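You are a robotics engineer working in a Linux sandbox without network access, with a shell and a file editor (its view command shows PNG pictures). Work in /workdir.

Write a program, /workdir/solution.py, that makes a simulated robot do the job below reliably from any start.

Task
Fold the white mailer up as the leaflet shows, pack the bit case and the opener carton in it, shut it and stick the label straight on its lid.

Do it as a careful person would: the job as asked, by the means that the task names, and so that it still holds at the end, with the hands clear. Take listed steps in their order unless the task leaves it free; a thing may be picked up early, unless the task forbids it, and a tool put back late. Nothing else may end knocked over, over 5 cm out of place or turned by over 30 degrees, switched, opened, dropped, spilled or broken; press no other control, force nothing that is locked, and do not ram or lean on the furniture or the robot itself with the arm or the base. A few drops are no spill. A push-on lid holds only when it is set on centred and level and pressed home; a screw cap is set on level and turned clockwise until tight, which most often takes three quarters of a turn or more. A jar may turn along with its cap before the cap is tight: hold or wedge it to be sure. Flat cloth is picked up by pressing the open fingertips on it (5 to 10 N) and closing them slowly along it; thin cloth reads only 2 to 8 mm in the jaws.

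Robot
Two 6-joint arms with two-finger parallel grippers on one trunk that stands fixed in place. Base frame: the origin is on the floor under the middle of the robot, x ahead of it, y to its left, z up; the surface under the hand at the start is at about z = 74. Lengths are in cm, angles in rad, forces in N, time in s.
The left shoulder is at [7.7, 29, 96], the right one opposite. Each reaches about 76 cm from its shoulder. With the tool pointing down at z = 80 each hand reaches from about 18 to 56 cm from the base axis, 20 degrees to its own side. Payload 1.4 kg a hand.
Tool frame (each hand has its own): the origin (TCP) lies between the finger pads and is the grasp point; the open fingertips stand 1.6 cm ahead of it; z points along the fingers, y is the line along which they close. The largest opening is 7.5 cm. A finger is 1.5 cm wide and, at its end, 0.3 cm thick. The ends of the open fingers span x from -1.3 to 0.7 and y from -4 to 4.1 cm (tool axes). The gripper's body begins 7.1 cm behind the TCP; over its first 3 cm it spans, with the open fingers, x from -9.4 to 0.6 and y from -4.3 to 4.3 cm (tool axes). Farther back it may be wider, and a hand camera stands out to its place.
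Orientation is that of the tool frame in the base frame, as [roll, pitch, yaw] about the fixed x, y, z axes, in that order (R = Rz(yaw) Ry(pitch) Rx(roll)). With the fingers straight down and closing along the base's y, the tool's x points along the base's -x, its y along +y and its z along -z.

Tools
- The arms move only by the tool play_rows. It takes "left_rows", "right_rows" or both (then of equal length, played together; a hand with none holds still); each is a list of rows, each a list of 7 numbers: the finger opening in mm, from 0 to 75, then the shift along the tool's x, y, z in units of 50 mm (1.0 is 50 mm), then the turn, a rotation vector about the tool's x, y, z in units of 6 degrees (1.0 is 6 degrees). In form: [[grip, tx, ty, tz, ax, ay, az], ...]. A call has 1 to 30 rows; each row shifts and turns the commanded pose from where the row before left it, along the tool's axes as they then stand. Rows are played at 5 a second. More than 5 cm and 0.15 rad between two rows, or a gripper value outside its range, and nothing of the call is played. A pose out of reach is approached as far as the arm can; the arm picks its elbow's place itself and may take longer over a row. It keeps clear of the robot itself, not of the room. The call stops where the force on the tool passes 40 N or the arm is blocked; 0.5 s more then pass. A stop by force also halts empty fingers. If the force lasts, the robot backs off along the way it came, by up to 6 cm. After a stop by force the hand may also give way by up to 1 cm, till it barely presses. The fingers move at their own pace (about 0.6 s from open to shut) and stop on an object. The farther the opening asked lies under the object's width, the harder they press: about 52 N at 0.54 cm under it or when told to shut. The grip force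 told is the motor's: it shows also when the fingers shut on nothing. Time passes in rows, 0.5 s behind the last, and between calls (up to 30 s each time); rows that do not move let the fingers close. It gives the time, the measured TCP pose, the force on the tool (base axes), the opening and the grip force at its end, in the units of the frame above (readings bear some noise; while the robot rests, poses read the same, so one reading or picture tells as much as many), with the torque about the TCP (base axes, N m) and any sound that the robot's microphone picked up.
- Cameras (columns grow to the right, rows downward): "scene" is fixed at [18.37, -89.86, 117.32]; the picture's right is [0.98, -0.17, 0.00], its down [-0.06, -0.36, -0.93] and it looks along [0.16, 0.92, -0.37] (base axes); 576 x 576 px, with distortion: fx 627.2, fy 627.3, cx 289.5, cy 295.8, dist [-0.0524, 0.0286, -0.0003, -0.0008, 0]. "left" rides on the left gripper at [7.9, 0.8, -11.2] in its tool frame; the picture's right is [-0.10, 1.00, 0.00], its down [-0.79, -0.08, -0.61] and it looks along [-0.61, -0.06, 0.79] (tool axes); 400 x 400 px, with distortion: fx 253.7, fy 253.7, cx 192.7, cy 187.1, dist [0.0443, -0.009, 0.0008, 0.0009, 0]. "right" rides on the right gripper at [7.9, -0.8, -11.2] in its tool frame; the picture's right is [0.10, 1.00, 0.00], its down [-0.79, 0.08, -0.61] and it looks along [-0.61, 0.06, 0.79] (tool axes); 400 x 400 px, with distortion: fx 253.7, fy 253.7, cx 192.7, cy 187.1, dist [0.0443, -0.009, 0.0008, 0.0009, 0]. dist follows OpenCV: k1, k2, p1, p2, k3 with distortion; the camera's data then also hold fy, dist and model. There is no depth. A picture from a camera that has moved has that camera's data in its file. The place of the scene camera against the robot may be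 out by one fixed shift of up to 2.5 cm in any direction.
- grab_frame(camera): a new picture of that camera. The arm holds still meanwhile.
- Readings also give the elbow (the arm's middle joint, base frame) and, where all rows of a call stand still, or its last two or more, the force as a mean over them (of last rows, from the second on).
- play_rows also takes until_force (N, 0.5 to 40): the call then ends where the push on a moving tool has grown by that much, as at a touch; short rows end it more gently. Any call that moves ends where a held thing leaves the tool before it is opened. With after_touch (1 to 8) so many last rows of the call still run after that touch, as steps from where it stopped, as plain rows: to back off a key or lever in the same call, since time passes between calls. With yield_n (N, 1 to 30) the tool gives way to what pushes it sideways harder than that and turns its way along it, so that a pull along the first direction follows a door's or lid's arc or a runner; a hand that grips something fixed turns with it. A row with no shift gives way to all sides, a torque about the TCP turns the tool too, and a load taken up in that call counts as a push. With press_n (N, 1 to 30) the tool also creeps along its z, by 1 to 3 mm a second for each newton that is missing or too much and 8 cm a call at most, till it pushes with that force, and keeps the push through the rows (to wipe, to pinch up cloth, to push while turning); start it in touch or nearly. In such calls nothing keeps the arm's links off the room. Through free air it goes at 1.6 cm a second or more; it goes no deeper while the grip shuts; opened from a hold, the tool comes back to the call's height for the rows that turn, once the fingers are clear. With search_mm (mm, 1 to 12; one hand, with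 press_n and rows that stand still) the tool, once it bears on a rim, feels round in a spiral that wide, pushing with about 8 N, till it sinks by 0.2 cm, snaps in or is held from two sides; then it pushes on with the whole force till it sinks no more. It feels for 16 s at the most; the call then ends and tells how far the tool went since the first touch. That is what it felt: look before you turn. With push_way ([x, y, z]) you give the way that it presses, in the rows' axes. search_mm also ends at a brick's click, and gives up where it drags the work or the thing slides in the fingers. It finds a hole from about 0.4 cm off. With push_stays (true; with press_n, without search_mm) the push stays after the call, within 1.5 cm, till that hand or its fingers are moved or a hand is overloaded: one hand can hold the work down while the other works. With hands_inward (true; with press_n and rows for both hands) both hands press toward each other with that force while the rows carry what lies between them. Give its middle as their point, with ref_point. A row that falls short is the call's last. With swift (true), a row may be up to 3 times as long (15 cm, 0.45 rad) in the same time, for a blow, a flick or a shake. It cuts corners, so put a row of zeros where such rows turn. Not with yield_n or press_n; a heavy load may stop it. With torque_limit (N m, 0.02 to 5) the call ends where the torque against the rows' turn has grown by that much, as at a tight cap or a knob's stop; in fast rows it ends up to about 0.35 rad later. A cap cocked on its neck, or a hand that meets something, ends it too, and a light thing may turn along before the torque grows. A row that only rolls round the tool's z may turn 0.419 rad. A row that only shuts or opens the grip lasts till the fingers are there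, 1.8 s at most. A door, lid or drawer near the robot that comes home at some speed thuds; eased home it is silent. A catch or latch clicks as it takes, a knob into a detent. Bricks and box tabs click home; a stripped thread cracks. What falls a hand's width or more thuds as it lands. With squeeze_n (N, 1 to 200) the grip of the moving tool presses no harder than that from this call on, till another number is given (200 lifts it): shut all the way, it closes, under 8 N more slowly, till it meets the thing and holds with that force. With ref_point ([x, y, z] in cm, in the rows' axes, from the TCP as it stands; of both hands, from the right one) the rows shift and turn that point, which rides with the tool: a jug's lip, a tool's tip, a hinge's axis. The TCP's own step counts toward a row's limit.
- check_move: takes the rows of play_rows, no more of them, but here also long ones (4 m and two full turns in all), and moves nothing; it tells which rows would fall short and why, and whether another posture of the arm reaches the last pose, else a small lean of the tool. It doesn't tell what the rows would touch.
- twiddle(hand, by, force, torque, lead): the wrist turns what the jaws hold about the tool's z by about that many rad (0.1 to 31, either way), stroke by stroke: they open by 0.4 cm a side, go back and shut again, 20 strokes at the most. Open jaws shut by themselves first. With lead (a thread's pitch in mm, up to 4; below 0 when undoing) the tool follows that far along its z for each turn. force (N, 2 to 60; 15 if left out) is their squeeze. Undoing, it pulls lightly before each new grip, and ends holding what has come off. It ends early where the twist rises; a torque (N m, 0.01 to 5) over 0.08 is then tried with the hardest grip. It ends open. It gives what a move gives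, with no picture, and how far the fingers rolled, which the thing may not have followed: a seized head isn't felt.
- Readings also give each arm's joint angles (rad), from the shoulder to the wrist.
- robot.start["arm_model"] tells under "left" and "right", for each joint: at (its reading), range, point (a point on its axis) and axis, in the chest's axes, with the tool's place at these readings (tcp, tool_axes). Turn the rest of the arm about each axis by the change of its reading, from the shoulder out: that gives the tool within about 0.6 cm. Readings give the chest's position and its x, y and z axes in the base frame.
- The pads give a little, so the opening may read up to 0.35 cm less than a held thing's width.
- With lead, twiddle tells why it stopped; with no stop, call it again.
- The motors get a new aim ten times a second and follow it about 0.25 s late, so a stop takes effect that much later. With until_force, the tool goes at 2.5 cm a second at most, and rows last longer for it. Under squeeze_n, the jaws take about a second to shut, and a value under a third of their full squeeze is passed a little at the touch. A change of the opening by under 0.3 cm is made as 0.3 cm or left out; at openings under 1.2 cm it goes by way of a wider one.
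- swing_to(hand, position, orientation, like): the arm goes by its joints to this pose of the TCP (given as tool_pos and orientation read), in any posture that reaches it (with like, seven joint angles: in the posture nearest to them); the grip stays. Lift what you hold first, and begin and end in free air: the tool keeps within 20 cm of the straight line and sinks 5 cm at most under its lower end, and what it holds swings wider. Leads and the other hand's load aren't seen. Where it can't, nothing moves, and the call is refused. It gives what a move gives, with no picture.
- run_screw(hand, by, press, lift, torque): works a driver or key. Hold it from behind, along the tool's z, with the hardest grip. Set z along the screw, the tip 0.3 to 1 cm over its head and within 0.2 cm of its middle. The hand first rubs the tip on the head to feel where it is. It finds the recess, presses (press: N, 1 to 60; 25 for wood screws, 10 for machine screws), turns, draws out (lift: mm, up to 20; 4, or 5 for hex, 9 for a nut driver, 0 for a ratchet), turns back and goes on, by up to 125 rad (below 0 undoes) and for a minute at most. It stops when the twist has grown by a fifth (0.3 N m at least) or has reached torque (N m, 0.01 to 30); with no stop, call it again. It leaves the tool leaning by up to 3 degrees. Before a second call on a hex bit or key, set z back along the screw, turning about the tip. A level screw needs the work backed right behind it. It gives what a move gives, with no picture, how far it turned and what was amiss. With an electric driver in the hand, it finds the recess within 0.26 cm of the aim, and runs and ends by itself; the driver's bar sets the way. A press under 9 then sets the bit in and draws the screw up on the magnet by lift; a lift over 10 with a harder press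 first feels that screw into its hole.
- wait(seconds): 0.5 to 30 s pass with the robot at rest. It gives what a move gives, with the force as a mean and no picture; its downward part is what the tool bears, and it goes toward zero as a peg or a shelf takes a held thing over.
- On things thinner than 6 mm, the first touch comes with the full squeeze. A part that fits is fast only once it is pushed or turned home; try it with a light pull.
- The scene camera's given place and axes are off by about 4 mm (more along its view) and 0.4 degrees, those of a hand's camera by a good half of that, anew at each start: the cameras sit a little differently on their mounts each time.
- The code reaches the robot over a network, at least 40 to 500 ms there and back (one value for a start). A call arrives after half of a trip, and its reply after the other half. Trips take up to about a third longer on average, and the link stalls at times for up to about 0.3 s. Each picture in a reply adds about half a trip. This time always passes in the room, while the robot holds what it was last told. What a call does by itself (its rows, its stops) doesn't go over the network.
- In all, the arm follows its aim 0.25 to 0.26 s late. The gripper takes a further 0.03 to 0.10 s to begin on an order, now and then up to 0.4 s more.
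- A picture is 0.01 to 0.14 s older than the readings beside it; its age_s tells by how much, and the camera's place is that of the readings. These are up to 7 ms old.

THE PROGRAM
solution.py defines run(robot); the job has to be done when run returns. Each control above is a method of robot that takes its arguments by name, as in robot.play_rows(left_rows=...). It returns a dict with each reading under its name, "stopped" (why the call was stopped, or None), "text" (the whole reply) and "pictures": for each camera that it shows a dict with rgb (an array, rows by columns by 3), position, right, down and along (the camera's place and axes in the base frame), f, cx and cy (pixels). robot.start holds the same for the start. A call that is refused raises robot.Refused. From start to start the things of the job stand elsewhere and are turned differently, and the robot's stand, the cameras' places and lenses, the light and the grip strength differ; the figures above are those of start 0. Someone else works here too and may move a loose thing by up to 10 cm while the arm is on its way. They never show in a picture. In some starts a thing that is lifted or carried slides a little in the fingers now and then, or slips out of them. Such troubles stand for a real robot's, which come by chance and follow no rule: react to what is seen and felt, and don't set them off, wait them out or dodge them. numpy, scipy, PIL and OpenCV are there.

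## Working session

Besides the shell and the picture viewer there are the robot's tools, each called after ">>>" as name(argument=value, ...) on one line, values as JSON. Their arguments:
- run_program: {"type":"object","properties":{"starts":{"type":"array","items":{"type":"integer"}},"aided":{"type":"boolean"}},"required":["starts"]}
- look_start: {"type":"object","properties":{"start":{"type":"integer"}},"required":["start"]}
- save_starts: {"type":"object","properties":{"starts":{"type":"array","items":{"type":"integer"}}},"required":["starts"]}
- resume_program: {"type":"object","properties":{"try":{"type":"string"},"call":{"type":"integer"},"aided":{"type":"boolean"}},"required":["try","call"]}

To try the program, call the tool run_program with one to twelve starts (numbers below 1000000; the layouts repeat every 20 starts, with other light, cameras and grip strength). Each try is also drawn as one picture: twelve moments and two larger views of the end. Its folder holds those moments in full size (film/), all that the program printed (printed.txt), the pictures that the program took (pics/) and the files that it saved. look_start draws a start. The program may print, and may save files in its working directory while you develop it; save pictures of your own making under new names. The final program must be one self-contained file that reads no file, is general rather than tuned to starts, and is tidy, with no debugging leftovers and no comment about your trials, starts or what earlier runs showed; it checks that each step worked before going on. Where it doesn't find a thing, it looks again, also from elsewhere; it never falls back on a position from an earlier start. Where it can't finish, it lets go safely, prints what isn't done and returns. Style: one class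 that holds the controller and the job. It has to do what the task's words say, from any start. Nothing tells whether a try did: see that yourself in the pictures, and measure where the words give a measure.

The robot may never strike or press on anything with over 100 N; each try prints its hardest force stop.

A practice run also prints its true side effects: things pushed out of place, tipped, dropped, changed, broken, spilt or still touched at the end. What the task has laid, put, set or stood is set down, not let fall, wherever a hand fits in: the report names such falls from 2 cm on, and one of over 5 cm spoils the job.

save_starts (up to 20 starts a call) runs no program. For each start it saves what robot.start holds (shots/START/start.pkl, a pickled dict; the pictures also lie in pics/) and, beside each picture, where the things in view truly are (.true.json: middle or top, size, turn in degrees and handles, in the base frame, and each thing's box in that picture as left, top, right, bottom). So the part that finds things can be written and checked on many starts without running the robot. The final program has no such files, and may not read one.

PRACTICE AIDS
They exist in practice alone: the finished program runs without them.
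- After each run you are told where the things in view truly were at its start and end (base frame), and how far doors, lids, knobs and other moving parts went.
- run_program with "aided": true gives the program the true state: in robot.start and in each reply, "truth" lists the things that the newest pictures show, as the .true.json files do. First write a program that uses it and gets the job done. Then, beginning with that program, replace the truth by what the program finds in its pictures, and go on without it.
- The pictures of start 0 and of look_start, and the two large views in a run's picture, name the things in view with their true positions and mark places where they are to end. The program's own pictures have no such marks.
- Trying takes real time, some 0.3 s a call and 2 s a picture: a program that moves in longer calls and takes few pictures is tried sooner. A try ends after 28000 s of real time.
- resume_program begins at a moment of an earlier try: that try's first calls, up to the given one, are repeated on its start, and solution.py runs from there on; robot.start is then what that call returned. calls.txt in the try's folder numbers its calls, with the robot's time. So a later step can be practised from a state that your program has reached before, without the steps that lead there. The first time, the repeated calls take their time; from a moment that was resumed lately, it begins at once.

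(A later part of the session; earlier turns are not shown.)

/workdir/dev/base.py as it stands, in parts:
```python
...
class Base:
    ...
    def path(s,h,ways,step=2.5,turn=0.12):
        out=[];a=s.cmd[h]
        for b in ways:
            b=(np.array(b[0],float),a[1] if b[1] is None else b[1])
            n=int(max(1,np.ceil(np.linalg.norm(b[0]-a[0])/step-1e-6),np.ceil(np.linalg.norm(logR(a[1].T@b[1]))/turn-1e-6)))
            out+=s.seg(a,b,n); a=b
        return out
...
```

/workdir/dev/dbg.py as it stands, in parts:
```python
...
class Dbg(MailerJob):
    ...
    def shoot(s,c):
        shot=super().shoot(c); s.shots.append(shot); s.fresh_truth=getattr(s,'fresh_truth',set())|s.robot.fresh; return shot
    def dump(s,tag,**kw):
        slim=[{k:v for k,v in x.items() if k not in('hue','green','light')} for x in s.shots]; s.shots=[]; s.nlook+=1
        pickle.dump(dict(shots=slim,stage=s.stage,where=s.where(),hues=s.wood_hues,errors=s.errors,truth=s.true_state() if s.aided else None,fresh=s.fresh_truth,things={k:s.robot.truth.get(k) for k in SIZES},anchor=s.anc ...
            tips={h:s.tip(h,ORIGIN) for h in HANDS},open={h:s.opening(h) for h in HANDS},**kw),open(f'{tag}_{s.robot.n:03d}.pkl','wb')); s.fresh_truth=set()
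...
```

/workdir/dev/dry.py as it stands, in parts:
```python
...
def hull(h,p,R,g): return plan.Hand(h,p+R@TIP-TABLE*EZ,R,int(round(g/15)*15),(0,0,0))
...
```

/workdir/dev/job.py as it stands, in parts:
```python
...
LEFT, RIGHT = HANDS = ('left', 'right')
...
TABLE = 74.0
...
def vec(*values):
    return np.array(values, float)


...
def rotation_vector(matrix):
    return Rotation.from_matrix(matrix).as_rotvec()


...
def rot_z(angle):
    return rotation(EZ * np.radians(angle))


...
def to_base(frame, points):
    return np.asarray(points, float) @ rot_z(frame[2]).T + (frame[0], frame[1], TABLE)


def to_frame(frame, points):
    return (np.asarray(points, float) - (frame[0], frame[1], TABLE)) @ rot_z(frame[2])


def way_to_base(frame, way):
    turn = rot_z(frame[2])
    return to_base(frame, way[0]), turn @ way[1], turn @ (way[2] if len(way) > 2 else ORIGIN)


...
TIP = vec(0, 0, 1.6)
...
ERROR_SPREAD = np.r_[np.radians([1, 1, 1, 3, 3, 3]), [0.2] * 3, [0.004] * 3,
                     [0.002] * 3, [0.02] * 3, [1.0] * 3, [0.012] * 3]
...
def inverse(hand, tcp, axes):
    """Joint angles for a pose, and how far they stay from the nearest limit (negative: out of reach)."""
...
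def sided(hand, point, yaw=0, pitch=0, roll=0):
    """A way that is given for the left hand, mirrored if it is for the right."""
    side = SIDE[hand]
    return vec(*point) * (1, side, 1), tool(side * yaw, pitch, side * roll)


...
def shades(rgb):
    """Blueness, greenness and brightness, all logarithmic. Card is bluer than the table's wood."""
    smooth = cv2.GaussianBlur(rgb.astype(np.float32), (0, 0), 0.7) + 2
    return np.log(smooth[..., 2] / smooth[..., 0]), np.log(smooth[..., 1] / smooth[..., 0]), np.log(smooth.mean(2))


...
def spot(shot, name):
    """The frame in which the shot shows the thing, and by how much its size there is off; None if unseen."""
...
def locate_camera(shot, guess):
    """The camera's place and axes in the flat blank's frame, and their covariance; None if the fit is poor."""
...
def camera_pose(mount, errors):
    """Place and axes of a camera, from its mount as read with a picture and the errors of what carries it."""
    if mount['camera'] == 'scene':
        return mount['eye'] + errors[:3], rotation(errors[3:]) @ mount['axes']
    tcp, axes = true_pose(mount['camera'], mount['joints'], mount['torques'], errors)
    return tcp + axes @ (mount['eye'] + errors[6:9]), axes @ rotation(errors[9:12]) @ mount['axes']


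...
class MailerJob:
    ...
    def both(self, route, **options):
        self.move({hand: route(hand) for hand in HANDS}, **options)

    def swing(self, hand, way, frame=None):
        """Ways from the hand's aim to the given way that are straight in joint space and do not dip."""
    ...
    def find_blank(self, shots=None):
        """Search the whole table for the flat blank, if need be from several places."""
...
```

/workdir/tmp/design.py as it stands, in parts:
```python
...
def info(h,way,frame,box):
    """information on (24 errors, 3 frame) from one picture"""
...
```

```bash
cd /workdir; ls runs | tail -3; cat runs/$(ls runs | tail -1)/log.txt | cut -c1-260
```

```text
097_start1
097_start12
097_start19
== prepare call 0
1 [2] survey:910 L[13.2 10.1 13. ] e[0. -0.1 0. ] F[-3 7 -1] o7.51 R[-0.3 -9.5 13. ] e[-0.1 0.2 0. ] F[-5 3 0] o7.51 | box[-0.6  0.8 -2.6]
4 [6] survey:910 L[5.1 25.2 15.9] e[-0.1 0. -0.1] F[3 -2 0] o7.51 R[-17.1 -8.2 15.8] e[0. -0.3 -0.2] F[1 0 0] o7.51 
8 [10] survey:910 L[-2.4 23.1 18. ] e[-0. 0.1 -0. ] F[-1 -3 1] o7.51 R[-18. -0. 18.] e[-0.1 0.1 0. ] F[2 0 2] o7.51 
11 [13] survey:910 L[14. 24. 15.2] e[-0.1 -0.1 0.2] F[0 1 2] o7.51 R[-13. -15.6 14.9] e[-0.2 0.2 -0.1] F[-1 4 1] o7.51 
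14 [17] survey:910 L[16.2 12.8 13.2] e[-0. -0.1 0.2] F[-3 7 -1] o7.51 R[-1.5 -13.6 13.3] e[0.1 0. 0.3] F[-5 1 0] o7.51 
misfits ['l', 'r', 'l', 'r', 's', 'l', 'r', 'l', 'r', 'l', 'r'] [1.  1.4 1.  2.2 2.1 1.2 4.5 1.1 1.  1.5 1.2]
anchor (array([ 40.9, -11.5,  31.3]), array([ 39.9, -11.6,  31.1]))
left [-0.7  0.7 -0.5  4.2 -2.3 -1.8] [-0.6 -0.7  0.5 -0.7 -0.4  0.2  0.   0.1  0.   0.1  0.4  0.1  0.9 -0.1 -0.2  0.9 -0.9  0.2]
right [-0.3 -1.   0.8  0.4  0.4  3. ] [-0.7  0.1  0.8  0.2  0.3  0.1  0.   0.4  0.4  0.5  0.1  0.1 -0.5  0.4 -0.1  0.1 -0.7 -0.5]
== clear call 16
17 [21] find:945 L[21.3 40.5 21.7] e[0.3 -0.1 0. ] F[5 -1 1] o7.51 | box[0. 0. 0.]
19 [25] find:945 L[26.7 31.7 11.6] e[-0. -0.1 0. ] F[-4 4 0] o7.51 
found bit case [44.6 31.9 14. ] error [-0.23, -0.06] 0.3 pictures 2
21 [28] find:945 L[21. 40.6 21.6] e[0. 0.1 -0. ] F[2 -2 1] o7.51 
23 [31] find:945 L[27.3 24.4 12.1] e[0.1 0. 0.2] F[-6 6 0] o7.51 
found opener carton [51.8 23.1 11. ] error [0.12, -0.04] 0.2 pictures 2
25 [34] find:945 L[26.4 31.8 11.5] e[0. -0.1 -0.1] F[5 -5 -1] o7.51 
found bit case [44.6 31.9 14.2] error [-0.19, -0.07] 0.5 pictures 1
27 [38] pick:969 L[26.4 35. 6. ] e[-0. 0.2 -0. ] F[3 -2 -1] o7.51 
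29 [40] pick:972 L[26.6 34.9 0.9] e[0.1 0. 0.2] F[0 0 2] o7.51 
30 [42] pick:973 L[26.5 34.8 0.9] e[0.1 -0. 0.2] F[0 1 2] o4.77 
31 [44] clear_table:999 L[26.4 34.8 3.7] e[-0.1 -0. 0. ] F[-3 1 -1] o4.77 
32 [46] clear_table:1000 L[24.8 39.4 3.6] e[-0.2 -0. -0.1] F[4 -2 -3] o4.77 
33 [47] set_down:979 L[25. 39.3 0.9] e[-0. -0. 0.3] F[1 1 8] o4.77 
34 [48] set_down:981 L[24.9 39.3 0.8] e[-0.1 -0. 0.2] F[-1 0 3] o5.78 
35 [50] set_down:982 L[24.9 39.3 9.9] e[-0.1 -0.1 -0.1] F[1 -1 -3] o5.78 
36 [52] find:945 L[27.2 24.1 12.1] e[0.1 -0.1 0.2] F[-5 5 -1] o7.47 
found opener carton [51.7 23.2 10.9] error [0.05, 0.03] 0.1 pictures 1
38 [53] pick:969 L[27.9 23.8 5.9] e[-0.1 0.1 -0.1] F[5 -3 -1] o7.47 
40 [56] pick:972 L[28.2 23.7 1. ] e[0.1 -0. 0.3] F[-1 1 2] o7.47 
41 [59] pick:973 L[28.1 23.7 0.9] e[0.1 -0. 0.2] F[0 2 2] o4.12 
42 [60] clear_table:999 L[28.1 23.7 3.6] e[0.1 0. -0.1] F[4 -4 -3] o4.12 
43 [62] clear_table:1000 L[41.1 39. 4. ] e[-0. 0.1 0.3] F[-5 2 0] o4.12 
44 [64] set_down:979 L[41. 39.1 1. ] e[-0.1 0.1 0.5] F[-3 1 5] o4.12 
45 [65] set_down:981 L[41. 39.1 0.8] e[-0.1 0.1 0.3] F[-5 1 2] o5.13 
46 [66] set_down:982 L[41. 39.1 10. ] e[-0.1 0.1 -0. ] F[-1 0 -2] o5.13 
== centre call 46
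47 [70] centre:1388 L[-1. 21.2 14.9] e[-0. 0.2 -0.1] F[2 -4 1] o7.51 
50 LOOK look:97 [ 39.9 -11.6  31.1] {}
51 [73] slide:1011 L[4.5 7.7 2.3] e[0. -0.3 0.3] F[0 1 2] o0.0 R[4.6 -8.3 2.2] e[0.1 -0.3 0.2] F[-1 0 2] o0.0 
52 [75] slide:1011 L[4.5 8. 0.4] e[0. 0. 0.3] F[-2 5 8] o0.0 R[4.5 -8.1 0.4] e[-0. -0.1 0.3] F[-1 -1 7] o0.0 
53 [76] slide:1011 L[4.5 8.1 0.3] e[-0. 0.1 -0.1] F[1 -2 12] o0.0 R[4.4 -8.1 0.3] e[-0.1 -0.1 -0.1] F[2 -1 12] o0.0 
54 [78] slide:1019 L[9.8 15.6 0.3] e[-0.8 -0.9 -0. ] F[-3 0 9] o0.0 R[3.6 0.9 0.4] e[1.2 -1.9 -0. ] F[4 -5 8] o0.0 | box[  1.6   7.2 -14.4]
55 [80] slide:1021 L[4.5 11.2 7.1] e[-0. 0.2 -0.2] F[1 -1 -3] o0.0 R[4.6 -11.1 6.9] e[0.1 -0.1 -0.4] F[2 1 -2] o0.0 | box[ 1.2 -4.2 15.3]
== survey call 55
56 [83] survey:910 L[0. 12. 7.1] e[0. 0. 0.1] F[-3 0 1] o7.51 R[-0. -12. 7.2] e[-0. -0. 0.2] F[-4 -1 0] o7.49 
59 [86] survey:910 L[14. 16.9 10. ] e[-0. -0.1 0. ] F[-6 5 0] o7.51 R[14. -16.8 10. ] e[-0. 0.2 -0. ] F[-6 -4 0] o7.49 
63 [89] survey:910 L[11.9 9. 9.8] e[-0.1 -0. -0.2] F[5 -1 0] o7.51 R[11.9 -9.1 10. ] e[-0.1 -0.1 -0. ] F[4 1 0] o7.49 
66 [93] survey:910 L[-8.1 21.1 19.9] e[-0.1 0.1 -0.1] F[1 -1 2] o7.51 R[-8. -21. 19.9] e[0. -0. -0.1] F[2 -1 2] o7.49 
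69 [96] survey:910 L[7.1 9.9 6.2] e[0.1 -0.1 0.2] F[0 2 2] o7.51 R[7. -10. 6.] e[0. -0. 0.] F[-2 -3 1] o7.49 
72 [99] survey:910 L[6. 15.1 9. ] e[-0. 0.1 -0. ] F[2 -2 0] o7.51 R[6.1 -14.9 8.9] e[0.1 0.1 -0.1] F[0 -1 2] o7.49 
75 [102] survey:910 L[7.1 7.1 10.2] e[0.1 0.1 0.2] F[-2 0 2] o7.51 R[7.1 -7.1 10.1] e[0.1 -0.1 0.1] F[-1 0 2] o7.49 
78 [106] survey:910 L[-9.8 7. 10.9] e[0.2 0. -0.1] F[-2 0 2] o7.51 R[-9.8 -7.1 10.9] e[0.2 -0.1 -0.1] F[-1 0 -1] o7.49 
misfits ['l', 'r', 'l', 'r', 's', 'l', 'r', 'l', 'r', 'l', 'r', 'l', 'r', 'l', 'r', 's', 'l', 'r', 'l', 'r', 'l', 'r', 'l', 'r', 'l', 'r', 'l', 'r'] [2.7 2.3 1.5 3.1 1.5 2.2 3.3 0.9 1.3 2.4 1.1 4.7 2.8 1.1 1.6 2.1 3.6 3.2 1.9 2.3 1.  1.4 0.6 2.1 1.1 1.2 2.6 2.
anchor (array([38.2, -4.1, 15.6]), array([37.2, -4.1, 15.1]))
left [-0.7  0.1  0.2  3.6 -2.1 -1.7] [-1.3 -0.5  0.5 -0.5 -0.2  0.1  0.   0.3  0.3  0.2  0.5  0.1  1.  -0.1 -0.1  0.8 -1.   0.1]
right [-0.3 -0.8  1.4  0.2  0.3  3. ] [-0.9  0.3  0.6 -0.2  0.3  0.   0.   0.4 -0.1  0.4  0.6  0.2 -0.3  0.4 -0.  -0.  -1.1 -0.4]
== end call 80
```

```bash
cd /workdir; grep -v "^ " runs/097_start1/log.txt | cut -c1-420 | head; grep "slide\|found\|anchor\|misfit" runs/097_start12/log.txt | cut -c1-260; grep -n -i "slide\|drag" dev/pipe.py | head
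```

```text
== prepare call 0
1 [2] survey:910 L[8.3 17.3 13.2] e[-0.1 -0.2 0.2] F[-4 1 1] o7.5 R[18.8 -4.2 13. ] e[-0.2 -0.1 0. ] F[-3 -2 0] o7.5 | box[ 0.8 -1.3  0.6]
4 [5] survey:910 L[-8.5 18.2 15.8] e[0.1 0.1 -0.2] F[2 2 -1] o7.5 R[9.2 -17.8 15.9] e[0.2 0.1 -0.1] F[-3 1 0] o7.5 
8 [8] survey:910 L[-11.3 13.7 16. ] e[0. 0. 0.] F[1 0 1] o7.5 R[3.2 -17.4 16. ] e[0. 0. 0.] F[2 1 1] o7.5  !! out of reach right hand out of reach, approached as far as the arm can: row 8 (row 8: the arm would meet the robot's body; short by 0.4 cm and 

RuntimeError: a move was stopped (out of reach)

misfits ['l', 'r', 'l', 'r', 's', 'l', 'r', 'l', 'r', 'l', 'r'] [1.8 1.  0.9 1.3 0.2 1.7 2.6 0.9 2.  1.1 1.3]
anchor (array([38.8,  7.4, 24.2]), array([37.5,  7.5, 24.7]))
found bit case [43.4 38.  74.9] error [0.88, -0.33] -0.6 pictures 2
found opener carton [55.8 42.  42.5] error [1.9, -0.13] -1.0 pictures 2
29 [42] slide:1011 L[4.6 8. 2.1] e[0.1 0. 0.2] F[0 0 2] o0.0 R[4.7 -8.2 2.3] e[0.2 -0.2 0.3] F[-2 -1 2] o0.0 
30 [43] slide:1011 L[4.5 8.1 0.3] e[0. 0.1 0.2] F[-4 4 17] o0.0 R[4.4 -8. 0.3] e[-0.1 -0. 0.2] F[2 0 7] o0.0 
31 [45] slide:1011 L[4.5 8.2 0.2] e[0. 0.2 -0. ] F[0 0 18] o0.0 R[4.4 -8. 0.2] e[-0.1 -0. -0.1] F[2 0 12] o0.0 
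32 [48] slide:1019 L[3.2 3.4 0.1] e[0.3 4.1 -0.2] F[0 8 21] o0.0 R[-2.2 -14.4 0.2] e[1.6 0.9 -0.1] F[6 3 4] o0.0 | box[-2.1 -2.8 -9.8]
33 [50] slide:1021 L[4.5 11.1 7.1] e[-0. 0.1 -0.2] F[1 -2 -1] o0.0 R[4.4 -11.1 6.8] e[-0.1 -0.1 -0.5] F[0 0 -2] o0.0 | box[ 0.8  3.5 13.7]
misfits ['l', 'r', 'l', 'r', 's', 'l', 'r', 'l', 'r', 'l', 'r', 'l', 'r', 'l', 'r', 's', 'l', 'r', 'l', 'r', 'l', 'r', 'l', 'r', 'l', 'r', 'l', 'r'] [2.3 2.1 1.1 1.2 0.6 2.1 2.8 1.2 1.5 1.1 1.7 3.7 5.2 4.2 1.6 0.5 4.2 2.2 0.8 1.6 1.2 2.  2.3 2.7 1.5 1.7 2.6 3.
anchor (array([38. ,  3.4, 13.3]), array([36.7,  3.4, 13.4]))
```

```bash
cd /workdir; cat > dev/ana.py <<'E'
import sys,glob,pickle; sys.path.insert(0,'/workdir/dev')
import job
from job import *
np.set_printoptions(suppress=True,precision=2,linewidth=220)
def redevelop(x,hues,errors=None):
    s=dict(x)
    if errors is not None: s['eye'],s['axes']=camera_pose(x['mount'],errors[x['mount']['camera']])
    hue,s['green'],s['light']=shades(x['rgb']); h=hues[x['mount']['camera']]; s['hue']=hue-(np.median(h) if h else -0.4)
    table=(np.abs(s['hue'])<0.12)&(s['light']>np.log(35))
    for k,u in(('green',-0.2),('light',np.log(110))): s[k]-=np.median(s[k][table]) if table.sum()>500 else u
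    return s
def load(f): return pickle.load(open(f,'rb'))
def mine(anchor,f):
    t,m=anchor; return vec(*to_base(m,to_frame(t,(f[0],f[1],TABLE)))[:2],f[2]+m[2]-t[2])
def sheet(ims,cols,size=400,gamma=0.8):
    ims=[cv2.resize(i,(size,size),interpolation=cv2.INTER_AREA if i.shape[0]>size else cv2.INTER_CUBIC) for i in ims]; ims+=[ims[0]*0]*(-len(ims)%cols)
    cv2.imwrite('/workdir/tmp/a.png',(255*(np.vstack([np.hstack(ims[i:i+cols]) for i in range(0,len(ims),cols)])[...,::-1]/255.)**gamma).astype(np.uint8))
E
cd tmp; python3 - <<'E'
import sys; sys.path.insert(0,'/workdir/dev')
from ana import *
R='/workdir/runs/097_start12/'; ck=load(R+'ck_end.pkl')[0]; ims=[]
for f in sorted(glob.glob(R+'find*')):
    d=load(f); t=d['things'][d['name']]
    for x in d['shots']:
        a=spot(redevelop(x,d['hues']),d['name']); b=spot(redevelop(x,d['hues'],ck['errors']),d['name']); g=vec(*t['centre'][:2],t['yaw'])
        print(d['name'],a[0]-mine(d['anchor'],g),a[1],b[0]-mine(ck['anchor'],g),b[1],np.degrees(x['mount']['joints'])); ims.append(x['rgb'])
print(np.degrees(d['errors']['left'][:6]),d['errors']['left'][6:]/ERROR_SPREAD[6:]); e=ck['errors']['left'];print(np.degrees(e[:6]),e[6:]/ERROR_SPREAD[6:])
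sheet(ims,4,300)
E
grep -h "meet the robot" -r ../runs/*/log.txt ../runs/*/printed.txt | cut -c1-250 | head -5
```

```text
bit case [  0.19   0.09 180.5 ] 0.4660087585449215 [  0.08   0.07 180.83] 0.4660087585449215 [-7.09 10.74 92.76 65.08 89.27 -8.61]
bit case [  0.88  -0.33 179.41] 0.3641624450683594 [  0.68  -0.35 179.83] 0.3615058898925785 [ -1.    46.39  66.93  71.38  98.75 -41.01]
opener carton [-1.1  -0.98 -0.2 ] 2.213919067382813 [-1.21 -0.93  0.02] 2.203784179687501 [-6.91 11.2  92.29 65.88 89.39 -8.63]
opener carton [ 1.9  -0.13 -0.95] 0.9004943847656239 [ 1.82 -0.04 -0.86] 0.9619827270507795 [-13.22  50.79  52.73  64.5   88.5  -14.2 ]
[-0.51 -0.05 -0.1   6.19  0.08  0.78] [-0.34 -0.68  0.49  0.29 -0.13  0.14  0.    0.33  0.5   0.34 -0.19  0.09  1.36 -0.17 -0.48  0.52 -0.36 -0.08]
[-0.55  0.27  0.16  6.12 -0.08  0.82] [-0.61 -0.88  0.72  0.56 -0.5   0.18  0.    0.36  0.35  0.31  0.43  0.19  1.46 -0.09 -0.35  0.78 -1.11 -0.12]
[11.1] left cmd [25.86 19.81 74.7 ] err [-0.15 -0.04  2.13] rot [-0.1  0.2  0.1] F [1.0, 0.2, 0.4] open 0.0 ["left hand out of reach, approached as far as the arm can: row 1 (row 1: the arm would meet the robot's body; s"]
[21.0] left cmd [21.37  8.32 74.28] err [0.06 0.23 5.62] rot [-0.5  0.5 -0. ] F [1.0, -0.6, -0.1] open 0.0 ["left hand out of reach, approached as far as the arm can: row 1 (row 1: the arm would meet the robot's body; s"]
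[21.9] left cmd [23.19  8.38 74.57] err [-1.76  0.17  5.33] rot [ 0.1 -0.   0. ] F [0.7, -0.1, 0.2] open 0.0 ["left hand out of reach, approached as far as the arm can: row 1 (row 1: the arm would meet the robot's body; s"]
[23.2] left cmd [22.44  8.36 75.51] err [-1.02  0.19  4.38] rot [-1.1 15.6  0. ] F [0.3, -1.3, -0.9] open 0.0 ["left hand out of reach, approached as far as the arm can: row 1 (row 1: the arm would meet the robot's body; s"]
[27.8] left cmd [24.14  8.4  75.2 ] err [-0.02 -0.02  0.53] rot [-0.1  2.1 -0.4] F [0.4, 0.9, 2.2] open 0.0 ["left hand out of reach, approached as far as the arm can: row 4 (row 4: the arm would meet the robot's body; s"]
```

View /workdir/tmp/a.png

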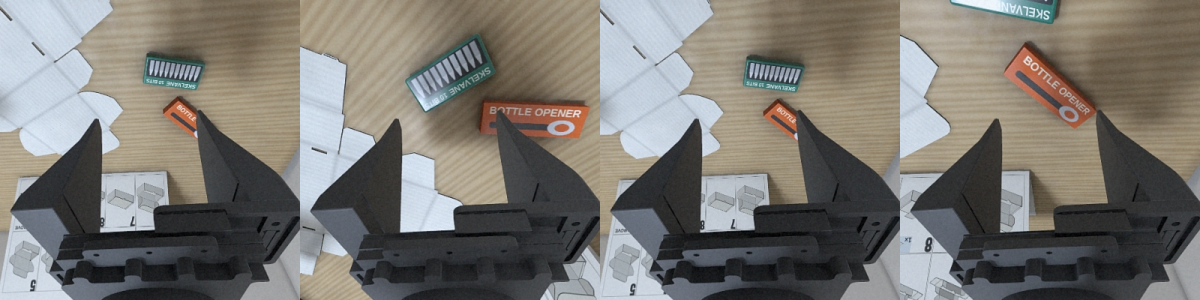

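```bash
cd /workdir/tmp; python3 - <<'E'
import sys; sys.path.insert(0,'/workdir/dev')
from ana import *
for R in ('/workdir/runs/097_start12/','/workdir/runs/097_start19/'):
  ck=load(R+'ck_end.pkl')[0]; fr=ck['blank_frames'][0]
  for f in sorted(glob.glob(R+'find*')):
    d=load(f)
    for x in d['shots']:
        s=redevelop(x,d['hues'],ck['errors']); seen=locate_camera(s,fr)
        if seen: print(np.degrees(x['mount']['joints']).round(),rot_z(fr[2])@(to_frame(fr,s['eye'])-seen[0]),np.degrees(rotation_vector(s['axes']@seen[1].T@rot_z(-fr[2]))),np.sqrt(np.diag(seen[2]))[:3],x['age_s'],x['mount']['eye'])
  for m,i,seen in ck['sightings']:
    if m['camera']=='left':
        fr=ck['blank_frames'][i]; e,a=camera_pose(m,ck['errors']['left']); print('  ',np.degrees(m['joints']).round(),m['torques'][1:4],rot_z(fr[2])@(to_frame(fr,e)-seen[0]),np.degrees(rotation_vector(a@seen[1].T@rot_z(-fr[2]))))
E
```

```text
[-7. 11. 93. 65. 89. -9.] [-0.2   0.05 -0.13] [ 0.19 -0.44  0.06] [0.26 0.12 0.27] 0.038 [  8.02   0.73 -11.16]
[ -1.  46.  67.  71.  99. -41.] [ 0.34 -0.19  0.15] [ 0.29 -0.82 -0.34] [0.19 0.07 0.1 ] 0.036 [  7.96   0.68 -11.16]
[-7. 11. 92. 66. 89. -9.] [-0.26  0.08 -0.19] [ 0.1  -0.59  0.08] [0.26 0.12 0.27] 0.034 [  8.04   0.8  -11.19]
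[-13.  51.  53.  65.  88. -14.] [ 1.2  -0.24  0.1 ] [ 0.46 -1.08 -0.63] [0.79 0.56 0.49] 0.033 [  8.01   0.76 -11.17]
   [13. 35. 79. 57. 94. 23.] [9.67 4.96 0.21] [0.25 0.04 0.05] [0.06 0.23 0.08]
   [-24.  25. 108.  71.  40. -31.] [ 7.11  3.6  -0.58] [-0.07  0.03  0.02] [-0.02  0.04  0.  ]
   [ 16. -42. 149.  35.  79. -18.] [0.24 5.73 0.91] [-0.07  0.11 -0.04] [-0.01 -0.07 -0.26]
   [-24.   4. 129.  25.  39. -63.] [5.23 4.69 0.47] [-0.09 -0.05  0.03] [ 0.11 -0.1  -0.01]
   [ 14.  26.  95.  49.  89. -91.] [8.42 4.89 0.28] [-0.05 -0.01 -0.06] [ 0.   -0.05 -0.06]
   [ 24.  37.  92.  59.  62. -85.] [ 9.02  4.14 -0.22] [0.33 0.12 0.31] [ 0.42  0.45 -0.14]
   [ 27.  46.  69.  60.  99. -80.] [10.71  4.85  0.12] [ 0.24 -0.27  0.03] [ 0.21 -0.18 -0.26]
   [ 17.  41.  79.  50.  50. -91.] [10.21  4.86  0.23] [ 0.06 -0.16  0.01] [-0.12 -0.11  0.71]
   [ 24. -48. 147.  31.  85. -28.] [-0.13  5.94  1.13] [-0.01  0.03  0.05] [0.11 0.03 0.04]
   [ 37.  19. 140. -35. 110.   4.] [6.56 3.93 1.19] [-0.01 -0.15 -0.  ] [0.01 0.06 0.12]
   [ 42.  15. 148. -39. 138.  34.] [5.65 3.56 1.07] [ 0.04  0.42 -0.07] [-0.13 -0.29 -0.86]
   [ 21.  22. 151. -68.  69.  32.] [6.22 3.12 1.4 ] [0.18 0.82 0.12] [-0.27  0.38 -1.26]
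   [ 22.   8. 140.   9.  46.  36.] [5.09 3.98 0.5 ] [-0.03 -0.29  0.25] [0.16 0.31 0.18]
[-7. 13. 91. 67. 91. -7.] [-0.    0.4   0.09] [-0.14  0.29 -0.07] [0.62 0.41 0.94] 0.072 [  7.89   0.82 -11.17]
[-7. 13. 92. 67. 91. -6.] [-0.01  0.34  0.07] [-0.    0.15  0.05] [0.6  0.39 0.94] 0.081 [  7.86   0.79 -11.15]
[ 8. 47. 61. 63. 92.  9.] [ 0.02  0.11 -0.04] [ 0.14  0.01 -0.09] [0.56 0.26 0.4 ] 0.091 [  7.81   0.75 -11.15]
[ 8. 47. 61. 63. 92.  9.] [0.06 0.23 0.03] [ 0.07  0.28 -0.04] [0.54 0.23 0.4 ] 0.097 [  7.87   0.74 -11.2 ]
   [31. 54. 47. 72. 97. 41.] [11.56  5.    0.18] [0.29 0.04 0.11] [-0.05  0.14  0.12]
   [  6.  10. 129.  27.  37.  19.] [5.67 4.24 0.28] [-0.11  0.02 -0.08] [-0.04 -0.15  0.09]
   [ 56. -15. 134.  23. 105.  13.] [3.46 5.52 0.88] [ 0.02  0.18 -0.01] [-0.2   0.01  0.07]
   [ 10.  -4. 142.  -5.  58. -26.] [4.42 5.03 1.02] [-0.05 -0.04 -0.03] [ 0.08 -0.02  0.03]
   [ 34.  41.  71.  58.  93. -71.] [10.36  5.03  0.25] [-0.01 -0.16  0.06] [ 0.23 -0.12 -0.22]
   [ 24.  38.  91.  62.  64. -83.] [ 9.11  4.07 -0.29] [-0.19  0.07 -0.23] [-0.14  0.58  0.41]
   [ 26.  47.  68.  63. 101. -78.] [10.76  4.79  0.06] [ 0.02 -0.12  0.06] [ 0.24  0.   -0.14]
   [ 17.  42.  78.  52.  52. -89.] [10.3   4.79  0.17] [0.01 0.19 0.07] [-0.01 -0.15  0.51]
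   [ 22. -47. 148.  32.  85. -27.] [-0.02  5.9   1.08] [0.03 0.12 0.14] [-0.06  0.16  0.  ]
   [ 37.  20. 139. -32. 112.   7.] [6.63 3.89 1.15] [ 0.07 -0.01 -0.09] [-0.02 -0.08 -0.17]
   [ 41.  16. 148. -38. 140.  36.] [5.69 3.5  1.04] [ 0.02 -0.04 -0.02] [-0.   -0.04 -0.06]
   [ 21.  23. 150. -66.  71.  35.] [6.3  3.07 1.39] [ 0.11 -0.01 -0.06] [ 0.02 -0.01 -0.07]
   [ 21.  10. 139.  11.  48.  38.] [5.22 3.86 0.43] [-0.08 -0.17  0.24] [ 0.09  0.27 -0.01]
```

```bash
cd /workdir/tmp; python3 - <<'E'
import pickle
d=pickle.load(open('sight.pkl','rb')); print(type(d), d.keys() if hasattr(d,'keys') else len(d))
for k,v in d.items(): print(k,type(v),len(v), v[0] if isinstance(v,list) else '') ; break
E
cat ../dev/cal6.py | head -30; cat ../dev/cal4.py | head -30
```

```text
<class 'dict'> dict_keys([0, 3, 11])
0 <class 'list'> 52 ({'camera': 'scene', 'eye': array([ 18.37, -89.86, 117.32]), 'axes': array([[ 9.85016229e-01, -6.35168669e-02,  1.60339131e-01],
       [-1.72461675e-01, -3.62743419e-01,  9.15791561e-01],
       [-6.24601829e-06, -9.29721904e-01, -3.68262380e-01]])}, 0, (array([-23.68015168, -82.48975548,  43.42558575]), array([[ 0.94782551, -0.11218715,  0.29839712],
       [-0.31874412, -0.34931377,  0.88112546],
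       [ 0.00538327, -0.93026552, -0.3668475 ]]), array([[ 1.89700410e-02, -6.42441860e-03, -5.24616499e-03,
         8.13764699e-05,  8.39613003e-05,  1.81154544e-04],
       [-6.42441860e-03,  1.12338539e-02, -3.12204531e-03,
        -3.94859026e-05, -7.19755272e-05, -7.22065873e-05],
       [-5.24616499e-03, -3.12204531e-03,  3.19328001e-02,
        -2.33102934e-04,  1.61769779e-04, -8.74601516e-05],
       [ 8.13764699e-05, -3.94859026e-05, -2.33102934e-04,
         2.22063797e-06, -5.03198619e-07,  9.54822157e-07],
       [ 8.39613003e-05, -7.19755272e-05,  1.61769779e-04,
        -5.03198619e-07,  2.39649818e-06,  1.30386158e-07],
       [ 1.81154544e-04, -7.22065873e-05, -8.74601516e-05,
         9.54822157e-07,  1.30386158e-07,  2.10642564e-06]])))
import sys; sys.path.insert(0,'/workdir/dev')
from cal3 import *
M={}
for s in (0,3,11):
  for h in ('left','right'):
    S=[o for o in D if o['s']==s and o['h']==h]
    def model(x,o):
        p,R=afk(h,o['q']+x[:6]+x[12:18]*o['g']); c=np.array([35,0,74.]); Q=rv(x[21:24])
        return Q@(p-c)+c+x[18:21],Q@R
    def res(x):
        r=[]
        for o in S:
            p,R=model(x,o); Rc=R@rv(x[9:12])@o['mR']; t=p+R@(o['mt']+x[6:9])
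            r.append(((proj(o['P'],o['W'],Rc,t)-o['e'][o['ok']])*o['n'][o['ok']]).sum(1)[::2])
        return np.r_[np.concatenate(r),x[:6]*100,x[6:9]*25,x[9:12]*1000,x[12:18]*300,x[18:21]*3,x[21:]*300]
    x=least_squares(res,np.zeros(24),loss='soft_l1',f_scale=5).x; M[s,h]=x; print(s,h,np.degrees(x[:6]),x[6:9],x[18:21])
pickle.dump(M,open('/workdir/tmp/models.pkl','wb'))
import sys; sys.path.insert(0,'/workdir/dev')
from cal3 import *
# direction of the last motion of each joint, from the path between successive pictures
for o in D:
    k=int(o['f'].split('/p')[-1][:2]); fs=glob.glob(o['f'].rsplit('/',1)[0]+f'/p{k-1:02d}*.pkl'); prev=pickle.load(open(fs[0],'rb'))['cmd'][o['h']]
    b=o['cmd'][o['h']]; w=logR(prev[1].T@b[1]); at=lambda u: aik(o['h'],prev[0]+(b[0]-prev[0])*u,prev[1]@rv(w*u))[0]
    o['dir']=np.tanh((at(1)-at(0.8))/0.01)
for s in (0,3,11):
  for h in ('left','right'):
    S=[o for o in D if o['s']==s and o['h']==h]
    def run(feat,n,reg=10):
        def model(x,o): return afk(h,o['q']+x[:6]+feat(x[12:],o))
        def res(x):
            r=[]
            for o in S:
                p,R=model(x,o); Rc=R@rv(x[9:12])@o['mR']; t=p+R@(o['mt']+x[6:9])
                r.append(((proj(o['P'],o['W'],Rc,t)-o['e'][o['ok']])*o['n'][o['ok']]).sum(1)[::2])
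            return np.r_[np.concatenate(r),x[:6]*10,x[6:9]*10,x[9:12]*500,x[12:]*reg]
        sol=least_squares(res,np.zeros(12+n),loss='soft_l1'); x=sol.x
        E=[]
        for o in S:
            p,R=model(x,o); Rt=o['R']@(rv(x[9:12])@o['mR']).T; pt=o['t']-Rt@(o['mt']+x[6:9]); E.append(np.r_[pt-p,np.degrees(logR(Rt@R.T))])
        print('  px',np.median(np.abs(sol.fun[:-12-n])).round(2),'sd',np.std(E,0),'off',np.degrees(x[:6]),'mount',x[6:9],np.degrees(x[9:12]),'\n        ',np.degrees(x[12:]))
    print(s,h)
    q0=np.mean([o['q'] for o in S],0)
    run(lambda x,o:x[:6]*o['dir']+x[6:]*o['g'],12)
    run(lambda x,o:x[:6]*(o['q']-q0)+x[6:]*o['g'],12)
    run(lambda x,o:x[:6]*(o['q']-q0)+x[6:12]*o['g']+x[12:]*o['dir'],18)
```

```bash
cd /workdir/tmp; cat > design3.py <<'E'
from design import *
rng=np.random.default_rng(1); C=[]; fr=vec(38,0,0)
def safe2(st):
    tip,R,_=way_to_base(fr,sided(LEFT,*st)); q,m=inverse(LEFT,tip-R@TIP,R)
    if m<0.2: return
    a=hull(LEFT,tip-R@TIP,R,75); P=np.vstack(a.P); W=np.vstack(a.P[:13])
    if P[:,1].min()<4 or P[:,2].min()<6 or W[:,0].min()<17 or (P[:,0]-0.3*P[:,2]).max()>56 or (P[:,2][P[:,1]>16]<11.5).any(): return
    I=info(LEFT,sided(LEFT,*st),fr,vec(40,0,0))
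    if I and I[1]>110: return q
while len(C)<500:
    st=((int(rng.integers(-14,19)),int(rng.integers(5,36)),int(rng.integers(6,24))),int(rng.integers(-22,9))*5,int(rng.integers(-4,15))*5,int(rng.integers(-13,6))*5)
    q=safe2(st)
    if q is not None: C.append((st,q))
Q=np.array([q for _,q in C]); Z=Q/Q.std(0); ch=[int(Z[:,1].argmax())]
while len(ch)<36: ch.append(int(np.min([np.linalg.norm(Z-Z[i],axis=1) for i in ch],0).argmax()))
order=[min(ch,key=lambda i:np.abs(Q[i]-Q[0]*0-[.4,.3,1.7,1.1,1.57,.4]).max())]
while len(order)<len(ch): order.append(min(set(ch)-set(order),key=lambda i:np.abs(Q[i]-Q[order[-1]]).max()))
S=[C[i][0] for i in order]; pickle.dump(S,open('stations.pkl','wb')); print(np.degrees(Q[order]).min(0),np.degrees(Q[order]).max(0))
class D3(Dry):
    def stages(s): return [('cal',lambda:[s.both(lambda h:s.swing(h,sided(h,*st),fr),grip=75,step=4,free=True,frame=fr) for st in S])]
run([3,4,6,11,12,15],cls=D3)
E
python3 design3.py
cat > ../solution.py <<'E'
import sys; sys.path.insert(0,'/workdir/dev')
from dbg import *
def run(robot):
    j=Dbg(robot); fr=vec(38,0,0); j.find_blank(); j.shots=[]
    for st in pickle.load(open('/workdir/tmp/stations.pkl','rb')):
        try: j.both(lambda h:j.swing(h,sided(h,*st),fr),grip=75,step=4,free=True,frame=fr)
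        except RuntimeError: pass
        for h in HANDS: j.shoot(h)
    j.dump('cal',box=j.box); pickle.dump(j.trace,open('trace.pkl','wb'))
E
```

```text
[ -35.6  -26.6   47.6  -25.2   25.5 -104.8] [ 37.9  54.4 153.8  76.3 116.1  56.2]
time 82 calls 36 {'cal': 265}
('cal', 'reach') 1 9.7@4[l20:0/8j4]
```

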